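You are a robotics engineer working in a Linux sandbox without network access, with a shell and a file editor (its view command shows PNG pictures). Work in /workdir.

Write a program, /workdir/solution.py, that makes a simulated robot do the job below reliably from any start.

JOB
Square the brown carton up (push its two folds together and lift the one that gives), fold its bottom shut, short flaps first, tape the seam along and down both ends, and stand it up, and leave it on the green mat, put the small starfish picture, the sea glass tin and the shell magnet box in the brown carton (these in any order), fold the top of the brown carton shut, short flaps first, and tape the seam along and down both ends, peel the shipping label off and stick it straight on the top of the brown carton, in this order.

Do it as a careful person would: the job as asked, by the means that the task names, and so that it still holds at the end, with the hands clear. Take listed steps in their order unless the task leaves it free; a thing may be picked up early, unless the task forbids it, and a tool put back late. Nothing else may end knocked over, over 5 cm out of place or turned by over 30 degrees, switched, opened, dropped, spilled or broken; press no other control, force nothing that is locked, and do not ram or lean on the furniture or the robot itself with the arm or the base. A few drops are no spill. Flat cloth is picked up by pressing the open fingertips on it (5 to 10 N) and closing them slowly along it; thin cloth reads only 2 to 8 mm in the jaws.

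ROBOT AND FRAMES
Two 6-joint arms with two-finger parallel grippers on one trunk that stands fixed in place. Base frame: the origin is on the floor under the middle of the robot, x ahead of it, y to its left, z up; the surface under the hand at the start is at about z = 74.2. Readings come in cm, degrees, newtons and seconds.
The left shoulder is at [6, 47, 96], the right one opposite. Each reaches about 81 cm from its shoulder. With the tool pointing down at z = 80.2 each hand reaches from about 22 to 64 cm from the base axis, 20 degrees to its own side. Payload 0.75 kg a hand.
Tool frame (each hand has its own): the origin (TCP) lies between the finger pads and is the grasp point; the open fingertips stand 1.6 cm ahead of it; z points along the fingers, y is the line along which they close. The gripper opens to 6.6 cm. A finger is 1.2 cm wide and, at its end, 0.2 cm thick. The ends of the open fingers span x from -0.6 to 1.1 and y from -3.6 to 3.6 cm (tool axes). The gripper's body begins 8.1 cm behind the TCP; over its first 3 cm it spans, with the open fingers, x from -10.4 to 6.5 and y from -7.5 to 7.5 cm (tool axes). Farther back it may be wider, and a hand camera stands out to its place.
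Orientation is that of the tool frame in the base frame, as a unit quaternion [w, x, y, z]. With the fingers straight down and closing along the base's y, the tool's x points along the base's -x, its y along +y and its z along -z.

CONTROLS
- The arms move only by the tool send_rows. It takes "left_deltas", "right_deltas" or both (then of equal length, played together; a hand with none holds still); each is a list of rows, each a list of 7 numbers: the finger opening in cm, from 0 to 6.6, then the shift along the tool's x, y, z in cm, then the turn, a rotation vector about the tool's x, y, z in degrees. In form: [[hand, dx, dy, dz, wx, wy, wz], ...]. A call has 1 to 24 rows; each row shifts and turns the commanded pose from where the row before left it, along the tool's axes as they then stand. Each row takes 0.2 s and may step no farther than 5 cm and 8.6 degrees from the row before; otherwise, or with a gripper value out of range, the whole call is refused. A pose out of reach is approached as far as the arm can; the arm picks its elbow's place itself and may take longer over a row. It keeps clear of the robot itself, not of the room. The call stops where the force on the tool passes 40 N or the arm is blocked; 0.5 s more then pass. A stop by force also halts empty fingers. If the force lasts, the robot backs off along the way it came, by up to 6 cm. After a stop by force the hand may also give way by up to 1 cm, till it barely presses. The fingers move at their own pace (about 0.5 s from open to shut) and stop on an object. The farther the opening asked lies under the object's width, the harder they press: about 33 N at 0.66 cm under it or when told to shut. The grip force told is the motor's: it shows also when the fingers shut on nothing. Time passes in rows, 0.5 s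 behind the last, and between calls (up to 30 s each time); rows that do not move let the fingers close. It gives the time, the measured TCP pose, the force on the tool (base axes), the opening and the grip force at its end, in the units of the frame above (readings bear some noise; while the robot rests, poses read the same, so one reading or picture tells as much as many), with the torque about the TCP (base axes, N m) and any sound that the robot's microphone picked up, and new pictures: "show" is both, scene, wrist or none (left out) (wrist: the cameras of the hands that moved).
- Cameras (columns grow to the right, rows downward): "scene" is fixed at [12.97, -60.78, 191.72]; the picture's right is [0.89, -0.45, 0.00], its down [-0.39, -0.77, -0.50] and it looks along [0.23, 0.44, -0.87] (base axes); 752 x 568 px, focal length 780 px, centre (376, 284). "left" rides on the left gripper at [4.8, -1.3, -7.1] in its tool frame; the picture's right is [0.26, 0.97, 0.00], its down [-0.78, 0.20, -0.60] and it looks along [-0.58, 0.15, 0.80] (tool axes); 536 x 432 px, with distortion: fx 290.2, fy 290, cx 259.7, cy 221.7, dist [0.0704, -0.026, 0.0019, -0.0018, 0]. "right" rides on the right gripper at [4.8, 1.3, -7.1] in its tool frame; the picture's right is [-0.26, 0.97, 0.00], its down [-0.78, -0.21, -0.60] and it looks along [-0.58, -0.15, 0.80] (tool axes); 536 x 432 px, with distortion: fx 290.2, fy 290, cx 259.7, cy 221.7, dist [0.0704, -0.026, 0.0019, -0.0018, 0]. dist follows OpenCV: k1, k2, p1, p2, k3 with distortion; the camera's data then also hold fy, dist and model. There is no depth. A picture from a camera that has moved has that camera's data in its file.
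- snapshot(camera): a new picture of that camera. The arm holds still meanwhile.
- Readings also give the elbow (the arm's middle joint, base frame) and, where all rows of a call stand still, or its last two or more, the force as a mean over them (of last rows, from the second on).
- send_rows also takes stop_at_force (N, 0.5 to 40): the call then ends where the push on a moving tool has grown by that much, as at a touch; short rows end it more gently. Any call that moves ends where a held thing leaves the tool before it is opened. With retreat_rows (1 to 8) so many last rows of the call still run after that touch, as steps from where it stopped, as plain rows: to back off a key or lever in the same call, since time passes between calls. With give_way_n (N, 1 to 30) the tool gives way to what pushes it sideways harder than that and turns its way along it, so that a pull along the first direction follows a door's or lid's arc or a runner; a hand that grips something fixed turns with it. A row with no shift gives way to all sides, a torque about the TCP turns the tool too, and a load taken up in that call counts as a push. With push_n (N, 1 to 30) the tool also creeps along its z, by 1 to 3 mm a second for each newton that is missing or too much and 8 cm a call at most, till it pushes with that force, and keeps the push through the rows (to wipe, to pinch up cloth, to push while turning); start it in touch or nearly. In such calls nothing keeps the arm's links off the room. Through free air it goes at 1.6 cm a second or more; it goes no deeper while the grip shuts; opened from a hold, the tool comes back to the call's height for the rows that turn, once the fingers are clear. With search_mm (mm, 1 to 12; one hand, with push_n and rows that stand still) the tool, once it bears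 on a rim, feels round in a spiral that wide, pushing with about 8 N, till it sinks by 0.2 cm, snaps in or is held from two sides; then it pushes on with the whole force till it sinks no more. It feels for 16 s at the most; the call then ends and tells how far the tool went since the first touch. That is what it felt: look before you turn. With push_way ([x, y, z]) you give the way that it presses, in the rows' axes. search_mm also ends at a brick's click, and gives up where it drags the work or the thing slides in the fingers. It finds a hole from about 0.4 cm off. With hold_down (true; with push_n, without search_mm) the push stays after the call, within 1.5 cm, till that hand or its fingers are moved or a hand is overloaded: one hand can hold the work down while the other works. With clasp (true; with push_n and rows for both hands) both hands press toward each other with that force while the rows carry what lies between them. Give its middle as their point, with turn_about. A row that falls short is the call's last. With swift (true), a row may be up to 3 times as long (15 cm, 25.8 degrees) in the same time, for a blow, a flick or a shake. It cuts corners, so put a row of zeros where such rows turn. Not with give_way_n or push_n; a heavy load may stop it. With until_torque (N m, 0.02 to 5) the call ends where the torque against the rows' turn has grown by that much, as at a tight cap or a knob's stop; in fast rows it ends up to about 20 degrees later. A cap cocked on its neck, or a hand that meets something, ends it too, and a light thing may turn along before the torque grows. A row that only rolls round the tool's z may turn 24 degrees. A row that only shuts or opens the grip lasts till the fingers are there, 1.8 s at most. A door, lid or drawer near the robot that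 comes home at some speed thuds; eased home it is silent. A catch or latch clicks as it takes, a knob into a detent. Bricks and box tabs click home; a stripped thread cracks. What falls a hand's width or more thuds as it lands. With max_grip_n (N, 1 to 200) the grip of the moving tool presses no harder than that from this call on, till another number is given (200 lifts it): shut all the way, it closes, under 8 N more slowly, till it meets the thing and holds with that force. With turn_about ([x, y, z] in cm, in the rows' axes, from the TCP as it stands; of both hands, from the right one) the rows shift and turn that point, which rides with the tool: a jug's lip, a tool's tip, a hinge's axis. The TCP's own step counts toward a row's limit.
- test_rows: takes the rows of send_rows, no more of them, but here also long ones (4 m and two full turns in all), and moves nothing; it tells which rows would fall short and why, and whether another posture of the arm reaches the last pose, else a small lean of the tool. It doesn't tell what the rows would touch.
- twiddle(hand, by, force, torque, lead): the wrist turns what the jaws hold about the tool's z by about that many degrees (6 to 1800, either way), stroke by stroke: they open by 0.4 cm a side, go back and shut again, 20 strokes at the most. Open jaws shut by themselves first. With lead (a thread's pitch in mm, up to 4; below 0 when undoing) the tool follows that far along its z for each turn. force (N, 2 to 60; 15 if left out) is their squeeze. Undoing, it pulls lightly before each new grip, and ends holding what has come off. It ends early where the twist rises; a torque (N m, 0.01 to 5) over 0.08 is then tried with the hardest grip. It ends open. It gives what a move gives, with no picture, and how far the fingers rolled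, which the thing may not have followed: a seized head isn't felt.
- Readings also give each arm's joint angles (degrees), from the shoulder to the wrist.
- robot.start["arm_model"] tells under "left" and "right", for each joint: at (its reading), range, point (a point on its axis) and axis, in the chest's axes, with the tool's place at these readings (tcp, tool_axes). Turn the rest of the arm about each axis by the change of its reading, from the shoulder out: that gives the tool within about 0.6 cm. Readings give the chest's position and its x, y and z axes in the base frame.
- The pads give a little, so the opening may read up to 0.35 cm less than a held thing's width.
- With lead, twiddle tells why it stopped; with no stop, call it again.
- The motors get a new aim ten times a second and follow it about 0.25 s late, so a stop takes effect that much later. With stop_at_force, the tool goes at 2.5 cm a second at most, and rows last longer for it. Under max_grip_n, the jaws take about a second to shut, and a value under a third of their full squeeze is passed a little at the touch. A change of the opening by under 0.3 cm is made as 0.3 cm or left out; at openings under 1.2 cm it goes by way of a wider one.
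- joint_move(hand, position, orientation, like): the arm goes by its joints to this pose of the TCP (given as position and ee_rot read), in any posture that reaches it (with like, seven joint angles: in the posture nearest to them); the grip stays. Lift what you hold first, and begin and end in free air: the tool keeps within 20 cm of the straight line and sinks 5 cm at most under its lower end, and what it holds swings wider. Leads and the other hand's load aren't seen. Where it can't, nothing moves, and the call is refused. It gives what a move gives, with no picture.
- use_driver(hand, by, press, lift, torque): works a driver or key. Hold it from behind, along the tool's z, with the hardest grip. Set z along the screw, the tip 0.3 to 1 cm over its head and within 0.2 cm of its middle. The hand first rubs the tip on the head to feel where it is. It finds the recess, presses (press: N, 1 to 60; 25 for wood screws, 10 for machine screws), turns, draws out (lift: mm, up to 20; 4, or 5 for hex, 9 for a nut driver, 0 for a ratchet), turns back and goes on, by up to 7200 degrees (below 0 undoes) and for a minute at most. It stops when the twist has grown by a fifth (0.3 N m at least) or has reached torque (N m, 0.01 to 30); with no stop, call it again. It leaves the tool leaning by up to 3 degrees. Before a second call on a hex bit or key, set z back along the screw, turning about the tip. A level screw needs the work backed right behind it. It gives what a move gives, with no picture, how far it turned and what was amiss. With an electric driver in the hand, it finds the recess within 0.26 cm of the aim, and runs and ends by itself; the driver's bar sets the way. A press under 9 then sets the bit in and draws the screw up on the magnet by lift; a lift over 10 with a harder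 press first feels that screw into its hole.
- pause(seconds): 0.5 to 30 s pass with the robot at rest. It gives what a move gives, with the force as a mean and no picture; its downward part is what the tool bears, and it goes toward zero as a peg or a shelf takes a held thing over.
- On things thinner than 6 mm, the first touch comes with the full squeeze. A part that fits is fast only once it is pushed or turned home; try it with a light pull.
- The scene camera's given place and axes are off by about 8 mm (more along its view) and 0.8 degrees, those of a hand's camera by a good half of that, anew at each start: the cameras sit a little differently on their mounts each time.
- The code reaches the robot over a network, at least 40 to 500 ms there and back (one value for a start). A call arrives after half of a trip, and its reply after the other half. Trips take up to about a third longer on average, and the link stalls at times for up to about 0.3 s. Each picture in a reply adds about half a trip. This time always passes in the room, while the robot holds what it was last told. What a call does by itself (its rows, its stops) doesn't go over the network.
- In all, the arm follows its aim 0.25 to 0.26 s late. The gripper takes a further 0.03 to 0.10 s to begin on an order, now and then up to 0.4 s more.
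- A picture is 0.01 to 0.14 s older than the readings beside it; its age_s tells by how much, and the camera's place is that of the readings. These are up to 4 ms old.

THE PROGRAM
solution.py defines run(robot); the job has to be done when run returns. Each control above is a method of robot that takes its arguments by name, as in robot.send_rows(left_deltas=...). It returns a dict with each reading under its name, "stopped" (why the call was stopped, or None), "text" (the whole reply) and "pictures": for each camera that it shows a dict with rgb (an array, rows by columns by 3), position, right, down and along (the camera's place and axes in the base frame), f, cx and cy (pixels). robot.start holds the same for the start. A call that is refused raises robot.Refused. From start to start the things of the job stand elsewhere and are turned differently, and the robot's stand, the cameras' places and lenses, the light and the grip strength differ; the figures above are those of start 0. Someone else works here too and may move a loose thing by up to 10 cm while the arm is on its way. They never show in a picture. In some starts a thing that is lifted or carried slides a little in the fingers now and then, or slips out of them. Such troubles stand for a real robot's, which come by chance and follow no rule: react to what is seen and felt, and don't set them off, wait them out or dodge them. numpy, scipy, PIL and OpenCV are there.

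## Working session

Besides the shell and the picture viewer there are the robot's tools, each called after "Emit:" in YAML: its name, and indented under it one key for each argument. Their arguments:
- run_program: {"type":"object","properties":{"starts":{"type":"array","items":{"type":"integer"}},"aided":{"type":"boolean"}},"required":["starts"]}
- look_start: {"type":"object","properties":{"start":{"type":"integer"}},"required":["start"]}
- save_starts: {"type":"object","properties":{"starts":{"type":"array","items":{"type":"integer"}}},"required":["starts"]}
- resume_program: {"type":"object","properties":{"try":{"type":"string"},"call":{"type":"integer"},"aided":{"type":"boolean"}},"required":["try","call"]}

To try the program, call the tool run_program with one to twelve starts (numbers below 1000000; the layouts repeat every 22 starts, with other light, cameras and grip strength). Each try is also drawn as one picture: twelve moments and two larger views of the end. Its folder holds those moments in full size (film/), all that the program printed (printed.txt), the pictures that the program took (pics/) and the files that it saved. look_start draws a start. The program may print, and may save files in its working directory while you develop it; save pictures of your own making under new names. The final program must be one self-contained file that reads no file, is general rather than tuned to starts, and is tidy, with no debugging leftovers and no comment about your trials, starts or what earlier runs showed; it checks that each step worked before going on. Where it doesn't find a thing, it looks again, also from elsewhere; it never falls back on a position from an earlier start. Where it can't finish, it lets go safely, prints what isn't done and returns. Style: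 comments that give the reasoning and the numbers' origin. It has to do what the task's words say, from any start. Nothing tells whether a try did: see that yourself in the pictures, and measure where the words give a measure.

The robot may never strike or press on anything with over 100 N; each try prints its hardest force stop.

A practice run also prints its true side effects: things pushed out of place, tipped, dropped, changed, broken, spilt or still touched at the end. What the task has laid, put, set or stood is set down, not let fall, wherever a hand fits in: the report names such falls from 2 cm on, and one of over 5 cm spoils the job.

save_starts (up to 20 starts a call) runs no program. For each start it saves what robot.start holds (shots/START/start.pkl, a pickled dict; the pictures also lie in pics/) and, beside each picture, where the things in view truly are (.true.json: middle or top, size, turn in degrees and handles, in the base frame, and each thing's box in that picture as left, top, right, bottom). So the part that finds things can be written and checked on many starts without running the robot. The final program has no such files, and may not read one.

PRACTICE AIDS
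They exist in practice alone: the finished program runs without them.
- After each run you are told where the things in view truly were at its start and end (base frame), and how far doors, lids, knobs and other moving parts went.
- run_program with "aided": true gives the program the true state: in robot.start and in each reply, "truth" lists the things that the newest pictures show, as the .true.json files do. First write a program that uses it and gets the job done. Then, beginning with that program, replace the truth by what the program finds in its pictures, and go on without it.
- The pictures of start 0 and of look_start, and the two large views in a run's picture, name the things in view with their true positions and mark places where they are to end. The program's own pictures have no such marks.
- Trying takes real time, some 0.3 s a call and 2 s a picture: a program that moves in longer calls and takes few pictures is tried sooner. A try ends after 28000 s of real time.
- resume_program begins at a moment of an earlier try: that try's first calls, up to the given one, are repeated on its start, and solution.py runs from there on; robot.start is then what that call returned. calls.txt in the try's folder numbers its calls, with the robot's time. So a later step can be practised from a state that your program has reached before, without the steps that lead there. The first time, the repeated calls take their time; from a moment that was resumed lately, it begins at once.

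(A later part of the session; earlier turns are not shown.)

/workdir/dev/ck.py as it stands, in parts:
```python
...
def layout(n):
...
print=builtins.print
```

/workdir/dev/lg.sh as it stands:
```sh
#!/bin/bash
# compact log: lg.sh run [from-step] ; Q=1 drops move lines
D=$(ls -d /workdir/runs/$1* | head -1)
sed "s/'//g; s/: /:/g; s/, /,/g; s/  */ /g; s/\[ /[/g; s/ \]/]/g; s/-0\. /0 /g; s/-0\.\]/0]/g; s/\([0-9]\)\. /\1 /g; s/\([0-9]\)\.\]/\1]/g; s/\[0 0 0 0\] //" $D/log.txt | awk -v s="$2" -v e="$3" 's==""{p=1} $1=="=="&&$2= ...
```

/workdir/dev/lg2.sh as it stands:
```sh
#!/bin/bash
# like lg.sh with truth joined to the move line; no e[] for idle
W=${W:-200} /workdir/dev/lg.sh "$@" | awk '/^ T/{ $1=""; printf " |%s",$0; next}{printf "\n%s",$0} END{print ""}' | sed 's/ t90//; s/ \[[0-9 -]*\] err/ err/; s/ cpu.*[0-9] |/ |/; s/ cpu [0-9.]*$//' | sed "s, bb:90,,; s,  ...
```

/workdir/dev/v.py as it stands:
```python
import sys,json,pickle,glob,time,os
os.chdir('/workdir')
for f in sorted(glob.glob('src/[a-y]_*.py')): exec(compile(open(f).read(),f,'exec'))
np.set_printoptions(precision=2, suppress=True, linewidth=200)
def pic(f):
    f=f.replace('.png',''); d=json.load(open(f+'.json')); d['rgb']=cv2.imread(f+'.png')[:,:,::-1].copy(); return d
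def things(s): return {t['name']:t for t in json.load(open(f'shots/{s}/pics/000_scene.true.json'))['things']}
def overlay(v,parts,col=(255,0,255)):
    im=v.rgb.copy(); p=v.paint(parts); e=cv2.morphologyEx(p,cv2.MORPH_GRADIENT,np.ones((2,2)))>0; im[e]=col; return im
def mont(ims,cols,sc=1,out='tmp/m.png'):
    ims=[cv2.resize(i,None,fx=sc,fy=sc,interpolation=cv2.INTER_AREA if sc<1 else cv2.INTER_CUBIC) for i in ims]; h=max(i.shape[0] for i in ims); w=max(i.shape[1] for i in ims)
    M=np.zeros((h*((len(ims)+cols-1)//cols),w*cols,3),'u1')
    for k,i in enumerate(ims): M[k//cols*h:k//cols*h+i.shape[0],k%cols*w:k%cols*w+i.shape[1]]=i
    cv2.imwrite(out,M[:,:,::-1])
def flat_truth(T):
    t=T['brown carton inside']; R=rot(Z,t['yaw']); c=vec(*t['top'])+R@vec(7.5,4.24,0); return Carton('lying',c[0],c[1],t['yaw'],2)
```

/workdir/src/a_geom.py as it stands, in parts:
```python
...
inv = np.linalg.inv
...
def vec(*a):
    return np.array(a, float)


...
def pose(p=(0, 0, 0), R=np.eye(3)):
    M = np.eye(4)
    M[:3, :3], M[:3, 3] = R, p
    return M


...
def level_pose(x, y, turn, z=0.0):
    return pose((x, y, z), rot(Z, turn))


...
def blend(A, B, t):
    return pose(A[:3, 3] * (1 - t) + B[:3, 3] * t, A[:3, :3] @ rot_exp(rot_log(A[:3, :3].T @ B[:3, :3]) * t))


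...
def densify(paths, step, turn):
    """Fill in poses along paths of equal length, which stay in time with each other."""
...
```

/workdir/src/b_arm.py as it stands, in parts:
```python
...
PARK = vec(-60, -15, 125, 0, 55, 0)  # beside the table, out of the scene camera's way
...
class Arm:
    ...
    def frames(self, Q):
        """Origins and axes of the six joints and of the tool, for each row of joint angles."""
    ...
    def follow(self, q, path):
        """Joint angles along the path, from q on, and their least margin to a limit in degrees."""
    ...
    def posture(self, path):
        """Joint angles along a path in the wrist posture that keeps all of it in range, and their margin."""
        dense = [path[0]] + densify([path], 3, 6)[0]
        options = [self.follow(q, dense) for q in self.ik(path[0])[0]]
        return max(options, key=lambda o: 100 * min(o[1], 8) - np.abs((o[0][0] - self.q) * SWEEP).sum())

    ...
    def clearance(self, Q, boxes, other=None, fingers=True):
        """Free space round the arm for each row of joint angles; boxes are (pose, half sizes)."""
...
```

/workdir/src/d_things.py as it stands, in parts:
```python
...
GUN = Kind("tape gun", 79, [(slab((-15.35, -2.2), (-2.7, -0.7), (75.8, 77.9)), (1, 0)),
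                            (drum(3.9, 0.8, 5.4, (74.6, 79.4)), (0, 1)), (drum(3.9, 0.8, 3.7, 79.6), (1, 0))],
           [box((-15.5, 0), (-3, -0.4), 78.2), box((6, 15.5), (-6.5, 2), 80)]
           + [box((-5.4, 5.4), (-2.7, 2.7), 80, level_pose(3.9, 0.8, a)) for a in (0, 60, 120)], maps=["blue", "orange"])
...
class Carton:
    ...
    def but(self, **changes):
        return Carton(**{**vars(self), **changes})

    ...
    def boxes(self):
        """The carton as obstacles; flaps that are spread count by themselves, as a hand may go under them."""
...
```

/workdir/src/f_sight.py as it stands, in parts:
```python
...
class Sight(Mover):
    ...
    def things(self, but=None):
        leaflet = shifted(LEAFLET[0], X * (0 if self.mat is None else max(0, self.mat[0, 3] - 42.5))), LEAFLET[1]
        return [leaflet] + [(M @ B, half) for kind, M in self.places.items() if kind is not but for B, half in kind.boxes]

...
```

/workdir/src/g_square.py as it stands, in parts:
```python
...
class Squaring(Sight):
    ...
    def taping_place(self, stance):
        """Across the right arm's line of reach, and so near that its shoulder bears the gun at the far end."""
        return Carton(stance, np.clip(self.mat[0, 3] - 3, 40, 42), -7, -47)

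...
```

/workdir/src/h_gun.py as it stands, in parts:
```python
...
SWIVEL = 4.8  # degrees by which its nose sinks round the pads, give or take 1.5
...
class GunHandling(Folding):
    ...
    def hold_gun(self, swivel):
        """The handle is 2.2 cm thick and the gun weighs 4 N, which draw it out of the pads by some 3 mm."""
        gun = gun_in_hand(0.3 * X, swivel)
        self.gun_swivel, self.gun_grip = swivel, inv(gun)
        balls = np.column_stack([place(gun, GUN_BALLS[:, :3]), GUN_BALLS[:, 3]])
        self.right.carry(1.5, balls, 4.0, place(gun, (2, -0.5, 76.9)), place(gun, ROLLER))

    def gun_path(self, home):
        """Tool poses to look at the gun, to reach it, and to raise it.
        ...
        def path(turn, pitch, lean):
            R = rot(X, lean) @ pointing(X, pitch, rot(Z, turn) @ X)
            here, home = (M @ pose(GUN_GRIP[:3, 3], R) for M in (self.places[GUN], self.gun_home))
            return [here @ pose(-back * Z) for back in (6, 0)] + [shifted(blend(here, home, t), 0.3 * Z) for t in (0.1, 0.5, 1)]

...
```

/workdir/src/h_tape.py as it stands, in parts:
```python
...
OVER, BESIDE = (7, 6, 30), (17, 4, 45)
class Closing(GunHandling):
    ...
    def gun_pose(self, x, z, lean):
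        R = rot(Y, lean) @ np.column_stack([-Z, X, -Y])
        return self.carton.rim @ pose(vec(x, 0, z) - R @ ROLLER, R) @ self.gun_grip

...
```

```bash
cd /workdir && for r in 078_start30 075_start11; do W=190 dev/lg2.sh $r square stand | cut -c1-170 | awk '/F\[.*(1[89]|2[0-9]) /||/carton \[/||/lw:[1-9][0-9]/||/e\[-?[1-9]/' | head -14; echo; done
```

```text
 carton [39.8 -9.9] turn -114.9 skew 4 err [-0.0 -0.1] turn 0.0 skew 2 agree 0.97 misfit 984 | lw:2 C[43.0,-3.0,74.4] y-115 t0
104 l[44.1 -0.8 81.4] e[0.1 0 0.3] F[2 -2 0] g0 r[35.3 -20 81.2] e[0.1 -0.1 0.1] F[2 1 0] g0
107 l[43.3 -3.3 75.3] e[0.6 0.6 0.2] F[-2 6 10] g0 r[33.6 -23.1 74.9] e[-0.3 -0.2 -0.2] F[3 3 -1] g0 | lw:2 C[42.4,-5.7,74.4] y-118 t0
 carton [38.8 -12.6] turn -116.6 skew 4 err [0.1 -0.2] turn 0.3 skew 2 agree 0.97 misfit 1036
 carton [38.7 -12.6] turn -116.8 skew 4 err [0.0 -0.2] turn 0.1 skew 2 agree 0.98 misfit 959
125 l[44.1 0.8 74.5] e[-3.2 -3.3 0.3] F[-5 4 2] g0 r[31.3 -28.2 75.4] e[1.1 1.2 0.6] F[-2 -1 1] g0 | lw:2 C[39.9,-9.4,74.4] y-115 t0
126 l[44 0.7 74.4] e[-3.2 -3.3 0.2] F[-2 4 1] g0 r[31.5 -27.6 77.3] e[1 1.3 0.6] F[0 0 -2] g0 | lw:2 C[39.8,-9.5,74.4] y-115 t0
127 l[46.2 2.8 74.1] e[-1 -1.2 -0.1] F[-1 -4 4] g0 r[30.9 -27.2 80.7] e[-0.3 0.4 -0.3] F[0 0 -3] g0
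 carton [36.7 -16.5] turn -114.8 skew 5 err [0.0 -0.2] turn 0.2 skew 3 agree 0.99 misfit 892 | C[39.8,-9.5,74.4] y-115 t0
 carton [36.7 -16.6] turn -114.8 skew 5 err [0.0 -0.3] turn 0.1 skew 3 agree 0.98 misfit 1012 | lw:2 C[39.8,-9.5,74.4] y-115 t0
 carton [38.6 -13.4] turn -113.2 skew 5 err [-0.0 -0.2] turn -0.3 skew 3 agree 0.98 misfit 1013
 carton [38.6 -13.4] turn -113.2 skew 5 err [-0.0 -0.2] turn -0.3 skew 3 agree 0.98 misfit 871
165 l[45.6 3.1 74.1] e[-0.4 -0.7 -0.1] F[5 22 6] g0 r[31.7 -30.4 74.9] e[0.5 0.2 0.2] F[-12 -22 1] g0 | lw:2 C[41.2,-6.8,74.4] y-113 t0
166 l[45.9 3.3 74.2] e[-0.1 -0.5 0] F[4 25 5] g0 r[31.9 -30.2 76.5] e[0.4 0 -0.2] F[-10 -24 -1] g0 | lw:9 C[41.3,-6.7,74.4] y-113 t0

 carton [46.9 -9.8] turn -84.1 skew 4 err [-0.0 -0.1] turn 0.2 skew 2 agree 0.97 misfit 1498 | lw:2 C[46.2,-2.2,74.4] y-84 t0
 carton [42.0 -10.4] turn -104.4 skew 4 err [0.0 -0.1] turn -0.1 skew 2 agree 0.98 misfit 1341
 carton [42.0 -10.4] turn -104.3 skew 4 err [0.1 -0.1] turn -0.1 skew 2 agree 0.98 misfit 1362
 carton [41.6 -10.3] turn -106.8 skew 4 err [0.1 -0.1] turn 0.5 skew 2 agree 0.98 misfit 1346
 carton [41.6 -10.3] turn -106.7 skew 4 err [0.1 -0.1] turn 0.6 skew 2 agree 0.99 misfit 1018
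125 l[47.3 7.9 74.4] e[0.3 0.2 0.2] F[0 25 8] g0 r[36.6 -27.9 74.9] e[0.4 0.4 0.1] F[-8 -22 3] g0 | lw:2 C[43.9,-2.8,74.4] y-106 t0
126 l[47.4 7.8 74.4] e[0.4 0.2 0.2] F[-2 26 12] g0 r[36.7 -27.7 76.8] e[0.3 0.1 0.1] F[-6 -20 0] g0 | lw:9 C[44.0,-2.8,74.4] y-106 t0
127 l[47.4 7.7 74.4] e[0.4 0.1 0.2] F[-2 7 8] g0 r[36.9 -26.6 80.9] e[0.1 -0.3 -0.1] F[-3 -6 -1] g0 | lw:26 C[43.9,-2.9,74.4] y-107 t0
128 l[47.4 7.7 74.5] e[0.5 0.1 0.3] F[-2 3 6] g0 r[40.8 -14.6 89.4] e[0.6 0.1 1.2] F[-1 -5 10] g0 | lw:88 C[44.0,-3.0,74.5] y-106 t1
129 l[47.5 7.8 74.5] e[0.5 0.1 0.3] F[0 4 6] g0 r[41.3 -13.4 89.4] e[0.6 0 1.1] F[-1 -4 8] g0 | lw:92 C[44.0,-2.9,74.5] y-106 t1
130 l[46.1 3.8 86.3] e[0.4 0.3 -0.9] F[-1 4 -1] g0 r[41 -13.1 89.3] e[0.3 0.2 0.8] F[2 0 4] g0 | lw:128 C[43.1,-5.0,80.4] y-107 t34
131 l[46.7 6.4 81] e[0.1 0.2 -0.5] F[-2 1 0] g0 r[41 -13.1 89.4] e[0.3 0.3 0.9] F[-2 -3 7] g0 | lw:113 C[43.4,-3.7,77.8] y-106 t18
132 l[47.6 9.4 77.7] e[0.1 -0.2 -0.3] F[3 -2 -2] g0 r[38.9 -19 90.1] e[0 0.3 -0.1] F[2 2 -1] g0 | lw:74 C[43.6,-3.2,74.4] y-107 t0
 carton [43.1 -5.2] turn -107.2 skew 73 err [0.1 -0.1] turn 0.1 skew -1 agree 0.97 misfit 5089 | C[43.6,-3.2,74.4] y-107 t0
```

```bash
cd /workdir && cat > tmp/q5.py <<'E'
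exec(open('/workdir/dev/ck.py').read())
def weight(R,Q):
    f=R.frames(Q); out=[((f[k][0]-R.shoulder)*f[0][1][:,:,0]).sum(1) for k in (2,4,6)]
    b=f[6][0]+f[6][1]@R.balance; return vec(0.091,0.1,0.042)@np.array(out)+0.04*((b-R.shoulder)*f[0][1][:,:,0]).sum(1)
j=layout(3); R=j.right; L=j.left; j.places.pop(GUN); j.hold_gun(SWIVEL)
for x,y,h in ((43,-35,0),(43,-43,0),(43,-35,-15),(43,-43,-15),(50,-35,0),(50,-43,0),(50,-35,-15),(50,-43,-15),(46,-39,-8),(40,-39,-3),(53,-46,-3),(46,-39,3),(46,-39,-25),(46,-48,-8)):
    home=level_pose(x,y,h)
    for st in ('on flaps','on bottom'):
        j.carton=j.taping_place(st).but(flaps=(90,)*4,x=42)
        R.q=PARK; path=j.gun_path(home); Q,m=R.posture(path); R.q=Q[-1]
        P=pose(R.point); A=path[-1]@P; B=j.gun_pose(*BESIDE)@P
        way=[]
        for t,back in ((0,0),(0.2,3),(0.4,5),(0.6,5),(0.8,3),(1,0)):
            M=blend(A,B,t); M[2,3]=np.interp(t,(0,0.3,0.75,1),(A[2,3],80,81,B[2,3])); M[0,3]-=back; way.append(M@inv(P))
        Q2,m2=R.follow(R.q,densify([way],1.5,5)[0]); f=R.frames(Q2)[-1]; tw=np.cross(R.balance,f[1][:,2])[:,1]*4
        w=R.weight; R.weight=0; c=R.clearance(Q2,j.things()+j.carton.boxes()); R.weight=w
        print(x,y,h,st[3:],'m%.0f q5 %.0f'%(m,Q[-1][4]),'| m%.0f n%d'%(m2,len(Q2)),'c%.1f@%d'%(c.min(),c.argmin()),'z%.0f'%f[0][:,2].max(),'tw %.0f..%.0f'%(tw.min(),tw.max()),'W%.1f'%weight(R,Q2).max(),'s%.0f'%np.abs(Q2[:,4]).min(),np.round(Q2[-1]))
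E
python3 tmp/q5.py
```

```text
43 -35 0 flaps m11 q5 -81 | m19 n30 c2.5@29 z106 tw -2..11 W10.8 s48 [  3.  24.  93. -68. -48. 100.]
43 -35 0 bottom m11 q5 -81 | m19 n30 c-0.1@29 z99 tw -2..11 W11.1 s53 [  3.  32.  97. -59. -53.  87.]
43 -43 0 flaps m11 q5 89 | m-105 n30 c-6.9@26 z106 tw -1..11 W11.1 s48 [  3.  24.  93. 112.  48. 174.]
43 -43 0 bottom m11 q5 89 | m-92 n30 c-7.8@27 z99 tw -1..11 W11.3 s53 [  3.  32.  97. 121.  53. 174.]
43 -35 -15 flaps m11 q5 -71 | m29 n30 c2.5@29 z106 tw -0..11 W10.8 s48 [  3.  24.  93. -68. -48. 100.]
43 -35 -15 bottom m11 q5 -71 | m29 n30 c-0.1@29 z99 tw -0..11 W11.1 s53 [  3.  32.  97. -59. -53.  87.]
43 -43 -15 flaps m11 q5 -79 | m23 n30 c2.5@29 z106 tw -0..11 W10.8 s48 [  3.  24.  93. -68. -48. 100.]
43 -43 -15 bottom m11 q5 -79 | m23 n30 c-0.1@29 z99 tw -0..11 W11.1 s53 [  3.  32.  97. -59. -53.  87.]
50 -35 0 flaps m9 q5 -84 | m18 n30 c-1.4@0 z106 tw -2..11 W10.8 s48 [  3.  24.  93. -68. -48. 100.]
50 -35 0 bottom m9 q5 -84 | m18 n30 c-1.4@0 z99 tw -2..11 W11.1 s53 [  3.  32.  97. -59. -53.  87.]
50 -43 0 flaps m9 q5 -92 | m12 n30 c1.6@23 z106 tw -2..11 W10.8 s48 [  3.  24.  93. -68. -48. 100.]
50 -43 0 bottom m9 q5 -92 | m12 n30 c-0.1@29 z99 tw -2..11 W11.1 s53 [  3.  32.  97. -59. -53.  87.]
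50 -35 -15 flaps m9 q5 -71 | m30 n30 c1.6@1 z106 tw -0..11 W10.8 s48 [  3.  24.  93. -68. -48. 100.]
50 -35 -15 bottom m9 q5 -71 | m30 n30 c-0.1@29 z99 tw -0..11 W11.1 s53 [  3.  32.  97. -59. -53.  87.]
50 -43 -15 flaps m10 q5 -80 | m24 n30 c2.0@23 z106 tw -0..11 W10.8 s48 [  3.  24.  93. -68. -48. 100.]
50 -43 -15 bottom m10 q5 -80 | m24 n30 c-0.1@29 z99 tw -0..11 W11.1 s53 [  3.  32.  97. -59. -53.  87.]
46 -39 -8 flaps m10 q5 -80 | m21 n30 c2.5@29 z106 tw -1..11 W10.8 s48 [  3.  24.  93. -68. -48. 100.]
46 -39 -8 bottom m10 q5 -80 | m21 n30 c-0.1@29 z99 tw -1..11 W11.1 s53 [  3.  32.  97. -59. -53.  87.]
40 -39 -3 flaps m12 q5 -83 | m18 n30 c2.5@29 z106 tw -1..11 W10.8 s48 [  3.  24.  93. -68. -48. 100.]
40 -39 -3 bottom m12 q5 -83 | m18 n30 c-0.1@29 z99 tw -1..11 W11.1 s53 [  3.  32.  97. -59. -53.  87.]
53 -46 -3 flaps m8 q5 -94 | m10 n31 c1.1@24 z106 tw -1..11 W10.8 s48 [  3.  24.  93. -68. -48. 100.]
53 -46 -3 bottom m8 q5 -94 | m10 n31 c-0.1@30 z99 tw -1..11 W11.1 s53 [  3.  32.  97. -59. -53.  87.]
46 -39 3 flaps m10 q5 -89 | m14 n30 c2.3@23 z106 tw -2..11 W10.8 s48 [  3.  24.  93. -68. -48. 100.]
46 -39 3 bottom m10 q5 -89 | m14 n30 c-0.1@29 z99 tw -2..11 W11.1 s53 [  3.  32.  97. -59. -53.  87.]
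46 -39 -25 flaps m10 q5 -68 | m34 n30 c2.5@29 z106 tw 1..11 W10.8 s48 [  3.  24.  93. -68. -48. 100.]
46 -39 -25 bottom m10 q5 -68 | m34 n30 c-0.1@29 z99 tw 1..11 W11.1 s53 [  3.  32.  97. -59. -53.  87.]
46 -48 -8 flaps m8 q5 90 | m-105 n31 c-6.3@26 z106 tw -1..11 W11.1 s48 [  3.  24.  93. 112.  48. 174.]
46 -48 -8 bottom m8 q5 90 | m-92 n31 c-7.5@30 z99 tw -1..11 W11.3 s53 [  3.  32.  97. 121.  53. 174.]
```

```bash
cd /workdir; wc -l src/*.py; cat src/h_tape.py
```

```text
   123 src/a_geom.py
   420 src/b_arm.py
   148 src/c_view.py
   145 src/d_things.py
   102 src/e_calib.py
   232 src/f_sight.py
   153 src/g_square.py
   129 src/h_close.py
   137 src/h_gun.py
   165 src/h_tape.py
    83 src/i_turn.py
   116 src/j_load.py
   127 src/k_label.py
    96 src/l_job.py
     6 src/z_run.py
  2182 total
# ----------------------------------------------------------------------------
# Taping: up one end, along the seam and down the other end.  A point of the way
# is (x, z, lean): the roller's axis in the rim's frame, and how far the gun leans
# toward +x.  About 1 N m twists the gun in the fingers, so it always leans the
# way that the roller is pushed.
# ----------------------------------------------------------------------------
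END, TOP = HALF_LONG + CARD + 1.2, CARD / 2 + 1.2  # the roller on an end wall and on the flaps
LEG = -4.2  # each strip goes nearly half way down, short of the other's end
OVER, BESIDE = (7, 6, 30), (17, 4, 45)


class Closing(GunHandling):
    taped = None  # the stance in which the carton was last taped

    def gun_pose(self, x, z, lean):
        R = rot(Y, lean) @ np.column_stack([-Z, X, -Y])
        return self.carton.rim @ pose(vec(x, 0, z) - R @ ROLLER, R) @ self.gun_grip

    def roller_at(self, tool):
        return place(inv(self.carton.rim) @ tool, self.right.point)

    def roll(self, points, push=(0, 0), step=0.45):
        """Take the roller through the points, while its push (x, z) grows to the one given."""
        right, push = self.right, self.carton.rim[:3, :3] @ vec(push[0], 0, push[1])
        self.go({right: [self.gun_pose(*point) for point in points]}, step, 4, push={right: push})
        if right.width > self.gun_width + 0.33:  # twisted by 15 degrees
            raise Trouble("the roller has caught")
        if right.width < self.gun_width - 0.15:
            raise Trouble("the tape gun has slid in the fingers")

    def find_wall(self, way):
        self.settle(self.right)
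        if not self.feel(self.right, way * self.carton.rim[:3, 0], 4):
            raise Trouble("the roller did not meet the carton")
        return self.roller_at(self.right.aim)[0]

    def lay_tape(self, start, end, press):
        """Press the roller on and roll it from one point to the other.  False if the tape does not stick.

        It sticks under 5 N or more and within 1.3 cm of the seam, and only then is the roll heard to rip.
        4 degrees of swivel move the roller by that much, so while it is silent other swivels are tried.
        """
        swivel, off = self.gun_swivel, vec(*-unit(press), 0)
        for change in (0, 4, -4, 8):
            if change:
                self.roll([end + off])
                self.hold_gun(swivel + change)
                self.roll([start + off])
            self.heard = ""
            self.roll([start], press)
            self.roll([end], press + 3 * unit(np.subtract(end, start)[:2]))  # the tape pulls back with about 3 N
            if "rip" in self.heard:
                return True
        return False

    def tape_near_end(self):
        """Up the wall and over the edge.  Returns where the roller is to come down; None if the tape does not stick."""
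        self.roll([BESIDE], step=2)
        self.find_carton()
        self.roll([(END + 2.3, LEG, 45)], step=1)
        x = self.find_wall(-1)
        way = (x, LEG, 45), (x, LEG + 1.3, 47), (x, -0.3, 55)
        if not all(self.lay_tape(start, end, (-6.5, 0)) for start, end in zip(way, way[1:])):
            self.roll([(x + 3, LEG, 45), BESIDE], step=1)
            return None
        self.roll([(x, 0.5, 55)], (-5, 3))
        # A roller that is at all low catches on the flaps' ends, so it hops over them.
        self.roll([(x + 0.5, TOP + 1.5, 45)], (0, 3))
        self.roll([(x - 2, TOP + 1.5, 20)], (0, 2))
        # A twist that parts the fingers by 1 mm leaves the roller 14 mm behind.
        return x - 2.5 - np.clip(14 * (self.right.width - self.gun_width), 0, 1.5), TOP, 20

    def tape_flaps(self, *way):
        for start, end in zip(way, way[1:]):
            if not self.lay_tape(start, end, (0, -7)) or "snap" in self.heard:
                raise Trouble("the tape does not stick to the flaps")

    def hold_beside_seam(self):
        """The left hand makes way, and holds the carton down beside the tape.  Returns its way there."""
        left, rim, R = self.left, self.carton.rim, pointing(unit((1, -1, 0)), 45, -Z)
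        way = [rim @ tip_at(vec(*at), R) for at in ((-6, 9, 7), (0, 5.5, 4), (0, 5.5, 0.4))]
        self.let_up(left)
        self.go({left: [shifted(left.aim, 2 * Z), shifted(left.aim, rim[:3, :3] @ vec(-4, 0, 6))]}, 1)
        left.grip = 0
        self.go({left: way[:2]})
        self.settle(left)
        self.go({left: way[2]}, 0.7)
        self.press({left: -16 * Z})
        self.find_carton()
        return way

    def tape_far_end(self, top):
        """Over the edge, which shows as the roller sinks under the top, and down the wall.  Returns the wall's x."""
        for beyond in (0, 0.5, 1, 1.5):
            if self.roller_at(self.right.read)[2] > top - 0.6:
                self.roll([(0.3 - END - beyond, top - 0.5, -40)], (-1, -4))
        self.roll([(-END - 1.2, -0.6, -60)])
        x = self.find_wall(1)
        self.lay_tape((x, -0.8, -60), (x, LEG - 0.5, -60), (6, 0))  # end_is_bare() sees whether it stuck
        return x

    def cut_tape(self, x):
        """Drawn away by 10 cm, the gun cuts it.  It swings about the hand, as the shoulder could not lift it farther out."""
        for away, rise, lean in ((1, -0.6, -30), (6.5, -0.3, -12), (9, 0.3, -3), (11, 1, 5), (14, 3, 10)):
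            if away < 10 or not self.heard.endswith("snap"):
                self.roll([(x - away, LEG + rise, lean)], step=0.7)
        if not self.heard.endswith("snap"):
            raise Trouble("the tape was not cut")

    def tape_seam(self, most_swivel):
        """Begins with the left hand on the flaps.  Returns early, with it still there, where a new grip may help."""
        left, right = self.arms
        way = (OVER, BESIDE, (END, LEG, 48), (END, 0, 60), (0, TOP, 15), (-END, TOP, -30), (-END, LEG, -60), (-26, -2, 10))
        self.approach({right: [self.gun_pose(*point) for point in way]}, 0)
        landing = self.gun_sits_well(most_swivel) and self.tape_near_end()
        if not landing:
            return
        self.tape_flaps(landing, (4.5, TOP, 18), (0, TOP, 15))
        self.press({right: -6 * Z})
        top = self.roller_at(right.read)[2]
        holding = self.hold_beside_seam()  # half the seam is enough to keep the flaps shut
        self.tape_flaps((0, top, 15), (-5, top, 10), (1.7 - END, top, -15))
        x = self.tape_far_end(top)
        self.cut_tape(x)
        self.taped = self.carton.stance
        self.let_up(left)
        self.go({right: [self.gun_pose(x - 9, 1, 5), self.gun_pose(x - 4, 7, 10)], left: holding[1::-1]}, 1)
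        self.travel(right, self.gun_pose(*OVER))
        self.gun_sits_well(most_swivel)

    def tape_up(self):
        for most_swivel in (11, 11, 18, 18, 18):
            try:
                self.take_gun()
                self.tape_seam(most_swivel)
                self.put_gun_back()
            except Slipped:
                self.note_gun_slipped()
            if self.taped == self.carton.stance:
                return self.bring_gun_home()
        raise Trouble("the tape could not be got to stick")

    def end_is_bare(self, arm):
        """Look at the end wall on an arm's side: tape is redder than the card beside it by 0.5 in log colour."""
        wall = shifted(self.carton.rim, -arm.side * (HALF_LONG + CARD) * self.carton.rim[:3, 0])
        inward = self.carton.turn + (0 if arm is self.left else 180)
        view = self.look_from(arm, place(wall, -2 * Z), 24, (50, 40, 60), inward + vec(0, -20, 20, -40, 40))
        self.park(arm)
        if view is None:
            return False
        middle, beside = (view.sample(view.redness - view.blueness, place(wall, slab([0], ys, (-1.5, -2, -2.5, -3)))[None])
                          for ys in ((-1, -0.5, 0, 0.5, 1), (-6, -5, -4.5, 4.5, 5, 6)))
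        return np.median(middle) < np.median(beside) + 0.15

    def close_end(self):
        if self.taped != self.carton.stance:
            self.fold_shut()
            self.tape_up()
        self.park(self.right, self.left)
        self.find_carton()
        if any(self.end_is_bare(arm) for arm in self.arms):
            self.taped = None
            raise Trouble("the tape does not reach down both ends")
```

```bash
cd /workdir; cat src/h_gun.py
```

```text
# ----------------------------------------------------------------------------
# Taking the tape gun up and putting it back.
# ----------------------------------------------------------------------------
ROLLER = vec(14.15, -5.1, 76.9)  # in the gun's frame; its radius is 1.2
GUN_GRIP = pose((-3.5, -1.7, 76.6), pointing(X, 0, X))  # at the root of the handle, as near the weight as can be
SWIVEL = 4.8  # degrees by which its nose sinks round the pads, give or take 1.5
GUN_ROLL = ((drum(3.6, 0.8, 5.15, (74.6, 79.4)), 2), (drum(3.6, 0.8, 3.5, 79.4), 1))  # the tape and its hub
GUN_BALLS = np.array([(3.9, 0.8, 76.9, 6.3), (*ROLLER, 2.8), (10, -3, 76.9, 3.5)] + [(x, -1.7, 76.9, 2) for x in (-8, -11, -14)])


def gun_in_hand(seat, swivel):
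    """The gun's pose in the tool frame when it is off its seat by so much, and its nose has sunk round the pads."""
    pads = pose(GUN_GRIP[:3, 3] - 0.9 * Z)
    return inv(GUN_GRIP) @ pads @ pose(R=rot(Y, swivel)) @ inv(pads) @ pose(seat)


class GunHandling(Folding):
    gun_home = None  # where it lay
    gun_astray = False  # it has not been seen there since it was taken
    gun_seat = gun_width = None  # how the hand's camera saw it sit, and the fingers' opening then
    gun_swivel = gun_grip = None  # how far its nose is taken to have sunk, and the tool's pose on it

    def hold_gun(self, swivel):
        """The handle is 2.2 cm thick and the gun weighs 4 N, which draw it out of the pads by some 3 mm."""
        gun = gun_in_hand(0.3 * X, swivel)
        self.gun_swivel, self.gun_grip = swivel, inv(gun)
        balls = np.column_stack([place(gun, GUN_BALLS[:, :3]), GUN_BALLS[:, 3]])
        self.right.carry(1.5, balls, 4.0, place(gun, (2, -0.5, 76.9)), place(gun, ROLLER))

    def gun_path(self, home):
        """Tool poses to look at the gun, to reach it, and to raise it.

        Lifted flat, the gun swivels in the fingers, so it is rolled on to its edge with its nose on the table.
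        The hand begins with 11 degrees of that roll, which keeps the forearm off the end of its turn.
        """
        def rolled(point, roll, dip=0):
            return home @ pose(point, rot(Y, dip) @ rot(X, roll)) @ pose(-point)

        # The camera sees nothing beyond its own side of the hand, so the hand looks from a tipped pose.
        look = rolled(GUN_GRIP[:3, 3], 30) @ pose((-2, -1.7, 91), pointing(X, 28, X))
        reach = [rolled(GUN_GRIP[:3, 3], 11) @ GUN_GRIP @ pose(-back * Z) for back in (6, 0)]
        nose = vec(ROLLER[0], ROLLER[1] - 1.2, TABLE)
        options = [[look] + reach + [shifted(rolled(nose, roll, dip), lift * Z) @ GUN_GRIP
                                     for roll, dip, lift in ((25, 1, 0), (most, 3, 0), (most, 5, 9))] for most in (60, 52, 45, 38)]
        return max(options, key=lambda path: min(self.right.posture(path)[1], 5))

    def grip_handle(self, path):
        """Go in from one pose to the other and shut the hand on the gun's handle.  False if it is not there."""
        right = self.right
        self.go({right: path[0]}, 1.5)
        self.settle(right)
        if not self.creep(right, path[1]):
            return False
        self.settle(right)
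        self.set_grip(0, right, max_grip_n=200)
        return 1.6 < right.width < 2.7

    def release_handle(self):
        self.right.carry()
        self.set_grip(5, self.right)
        self.go({self.right: self.right.aim @ pose(-7 * Z)}, 1.5)

    def take_gun(self):
        self.bring_gun_home()
        for _ in range(3):
            path = self.reach_for(self.right, GUN, self.gun_path, 5)
            if self.grip_handle(path[1:3]):
                here, self.gun_astray = self.places.pop(GUN), True
                if self.gun_home is None or steps_between(here, self.gun_home, 3, 12) > 1:  # someone else has moved it
                    self.gun_home = here
                self.hold_gun(0)
                self.go({self.right: path[3:5]}, 1.2, 5)
                # With its nose on the table the gun's swivel is known: later pictures are compared with this one.
                self.gun_seat = self.fit_gun((0, 0, 0, SWIVEL - 0.8), (0.5, 0.2, 0.5, 0.001))[0][:3]
                self.go({self.right: path[5]}, 1.2, 5)
                self.gun_width = self.right.width
                return self.hold_gun(SWIVEL)
            self.release_handle()
        raise Trouble("the tape gun could not be gripped")

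    def note_gun_slipped(self):
        self.places[GUN] = pose((*place(self.right.read, 4 * Z)[:2], 0))
        self.set_grip(5, self.right)

    def bring_gun_home(self):
        """See that the gun lies where it lay; after a slip, find it and slide it back there."""
        right = self.right

        def path(turn, pitch, lean):
            R = rot(X, lean) @ pointing(X, pitch, rot(Z, turn) @ X)
            here, home = (M @ pose(GUN_GRIP[:3, 3], R) for M in (self.places[GUN], self.gun_home))
            return [here @ pose(-back * Z) for back in (6, 0)] + [shifted(blend(here, home, t), 0.3 * Z) for t in (0.1, 0.5, 1)]

        for _ in range(4):
            if self.gun_astray:
                self.survey(right, [GUN])
                self.gun_astray = steps_between(self.places[GUN], self.gun_home, 2, 8) > 1
            if not self.gun_astray:
                return
            boxes = self.things(but=GUN) + self.carton.boxes()
            slants = sorted(((pitch, lean) for pitch in (5, -15, 25, -35, 45) for lean in (0, 12, -12)), key=norm)
            best = right.roomiest([path(turn, *slant) for slant in slants for turn in (0, 180)], boxes, 1)
            self.approach({right: best}, 5)
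            if self.grip_handle(best[:2]):
                self.go({right: best[2:]}, 1, 4)
                self.places[GUN] = self.gun_home
            self.release_handle()
        raise Trouble("the tape gun could not be brought back to its place")

    def fit_gun(self, start, spread):
        """Fit the seat and the swivel of gun_in_hand() to the roll of tape in the hand's own picture."""
        view = self.look(self.right)

        def parts(p):
            return [(place(self.right.read @ gun_in_hand(p[:3], p[3]), corners), number) for corners, number in GUN_ROLL]

        return view.match([ramp(view.blueness - view.redness, 0.1, 0.25), view.card], parts, start, spread, (16, 8, 4))

    def gun_sits_well(self, most_swivel):
        """It may swivel on in the fingers.  The picture shows only more than the usual, and that about 2 degrees short."""
        (*_, swivel), agreement = self.fit_gun((*self.gun_seat, 8), (0.001, 0.001, 0.001, 15))
        self.hold_gun(swivel + 2 if swivel > 6 and agreement > 0.7 else SWIVEL)
        return agreement > 0.88 and self.gun_swivel < most_swivel and abs(self.gun_seat[0]) < 1.2

    def put_gun_back(self):
        right = self.right
        path = self.gun_path(self.gun_home)
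        down = [P @ inv(GUN_GRIP) @ self.gun_grip for P in path[:1:-1]]
        try:
            self.approach({right: down}, 0)
            self.go({right: down[1:]}, 1, 5)
            self.release_handle()
            self.places[GUN] = self.gun_home
        except Slipped:
            self.note_gun_slipped()
```

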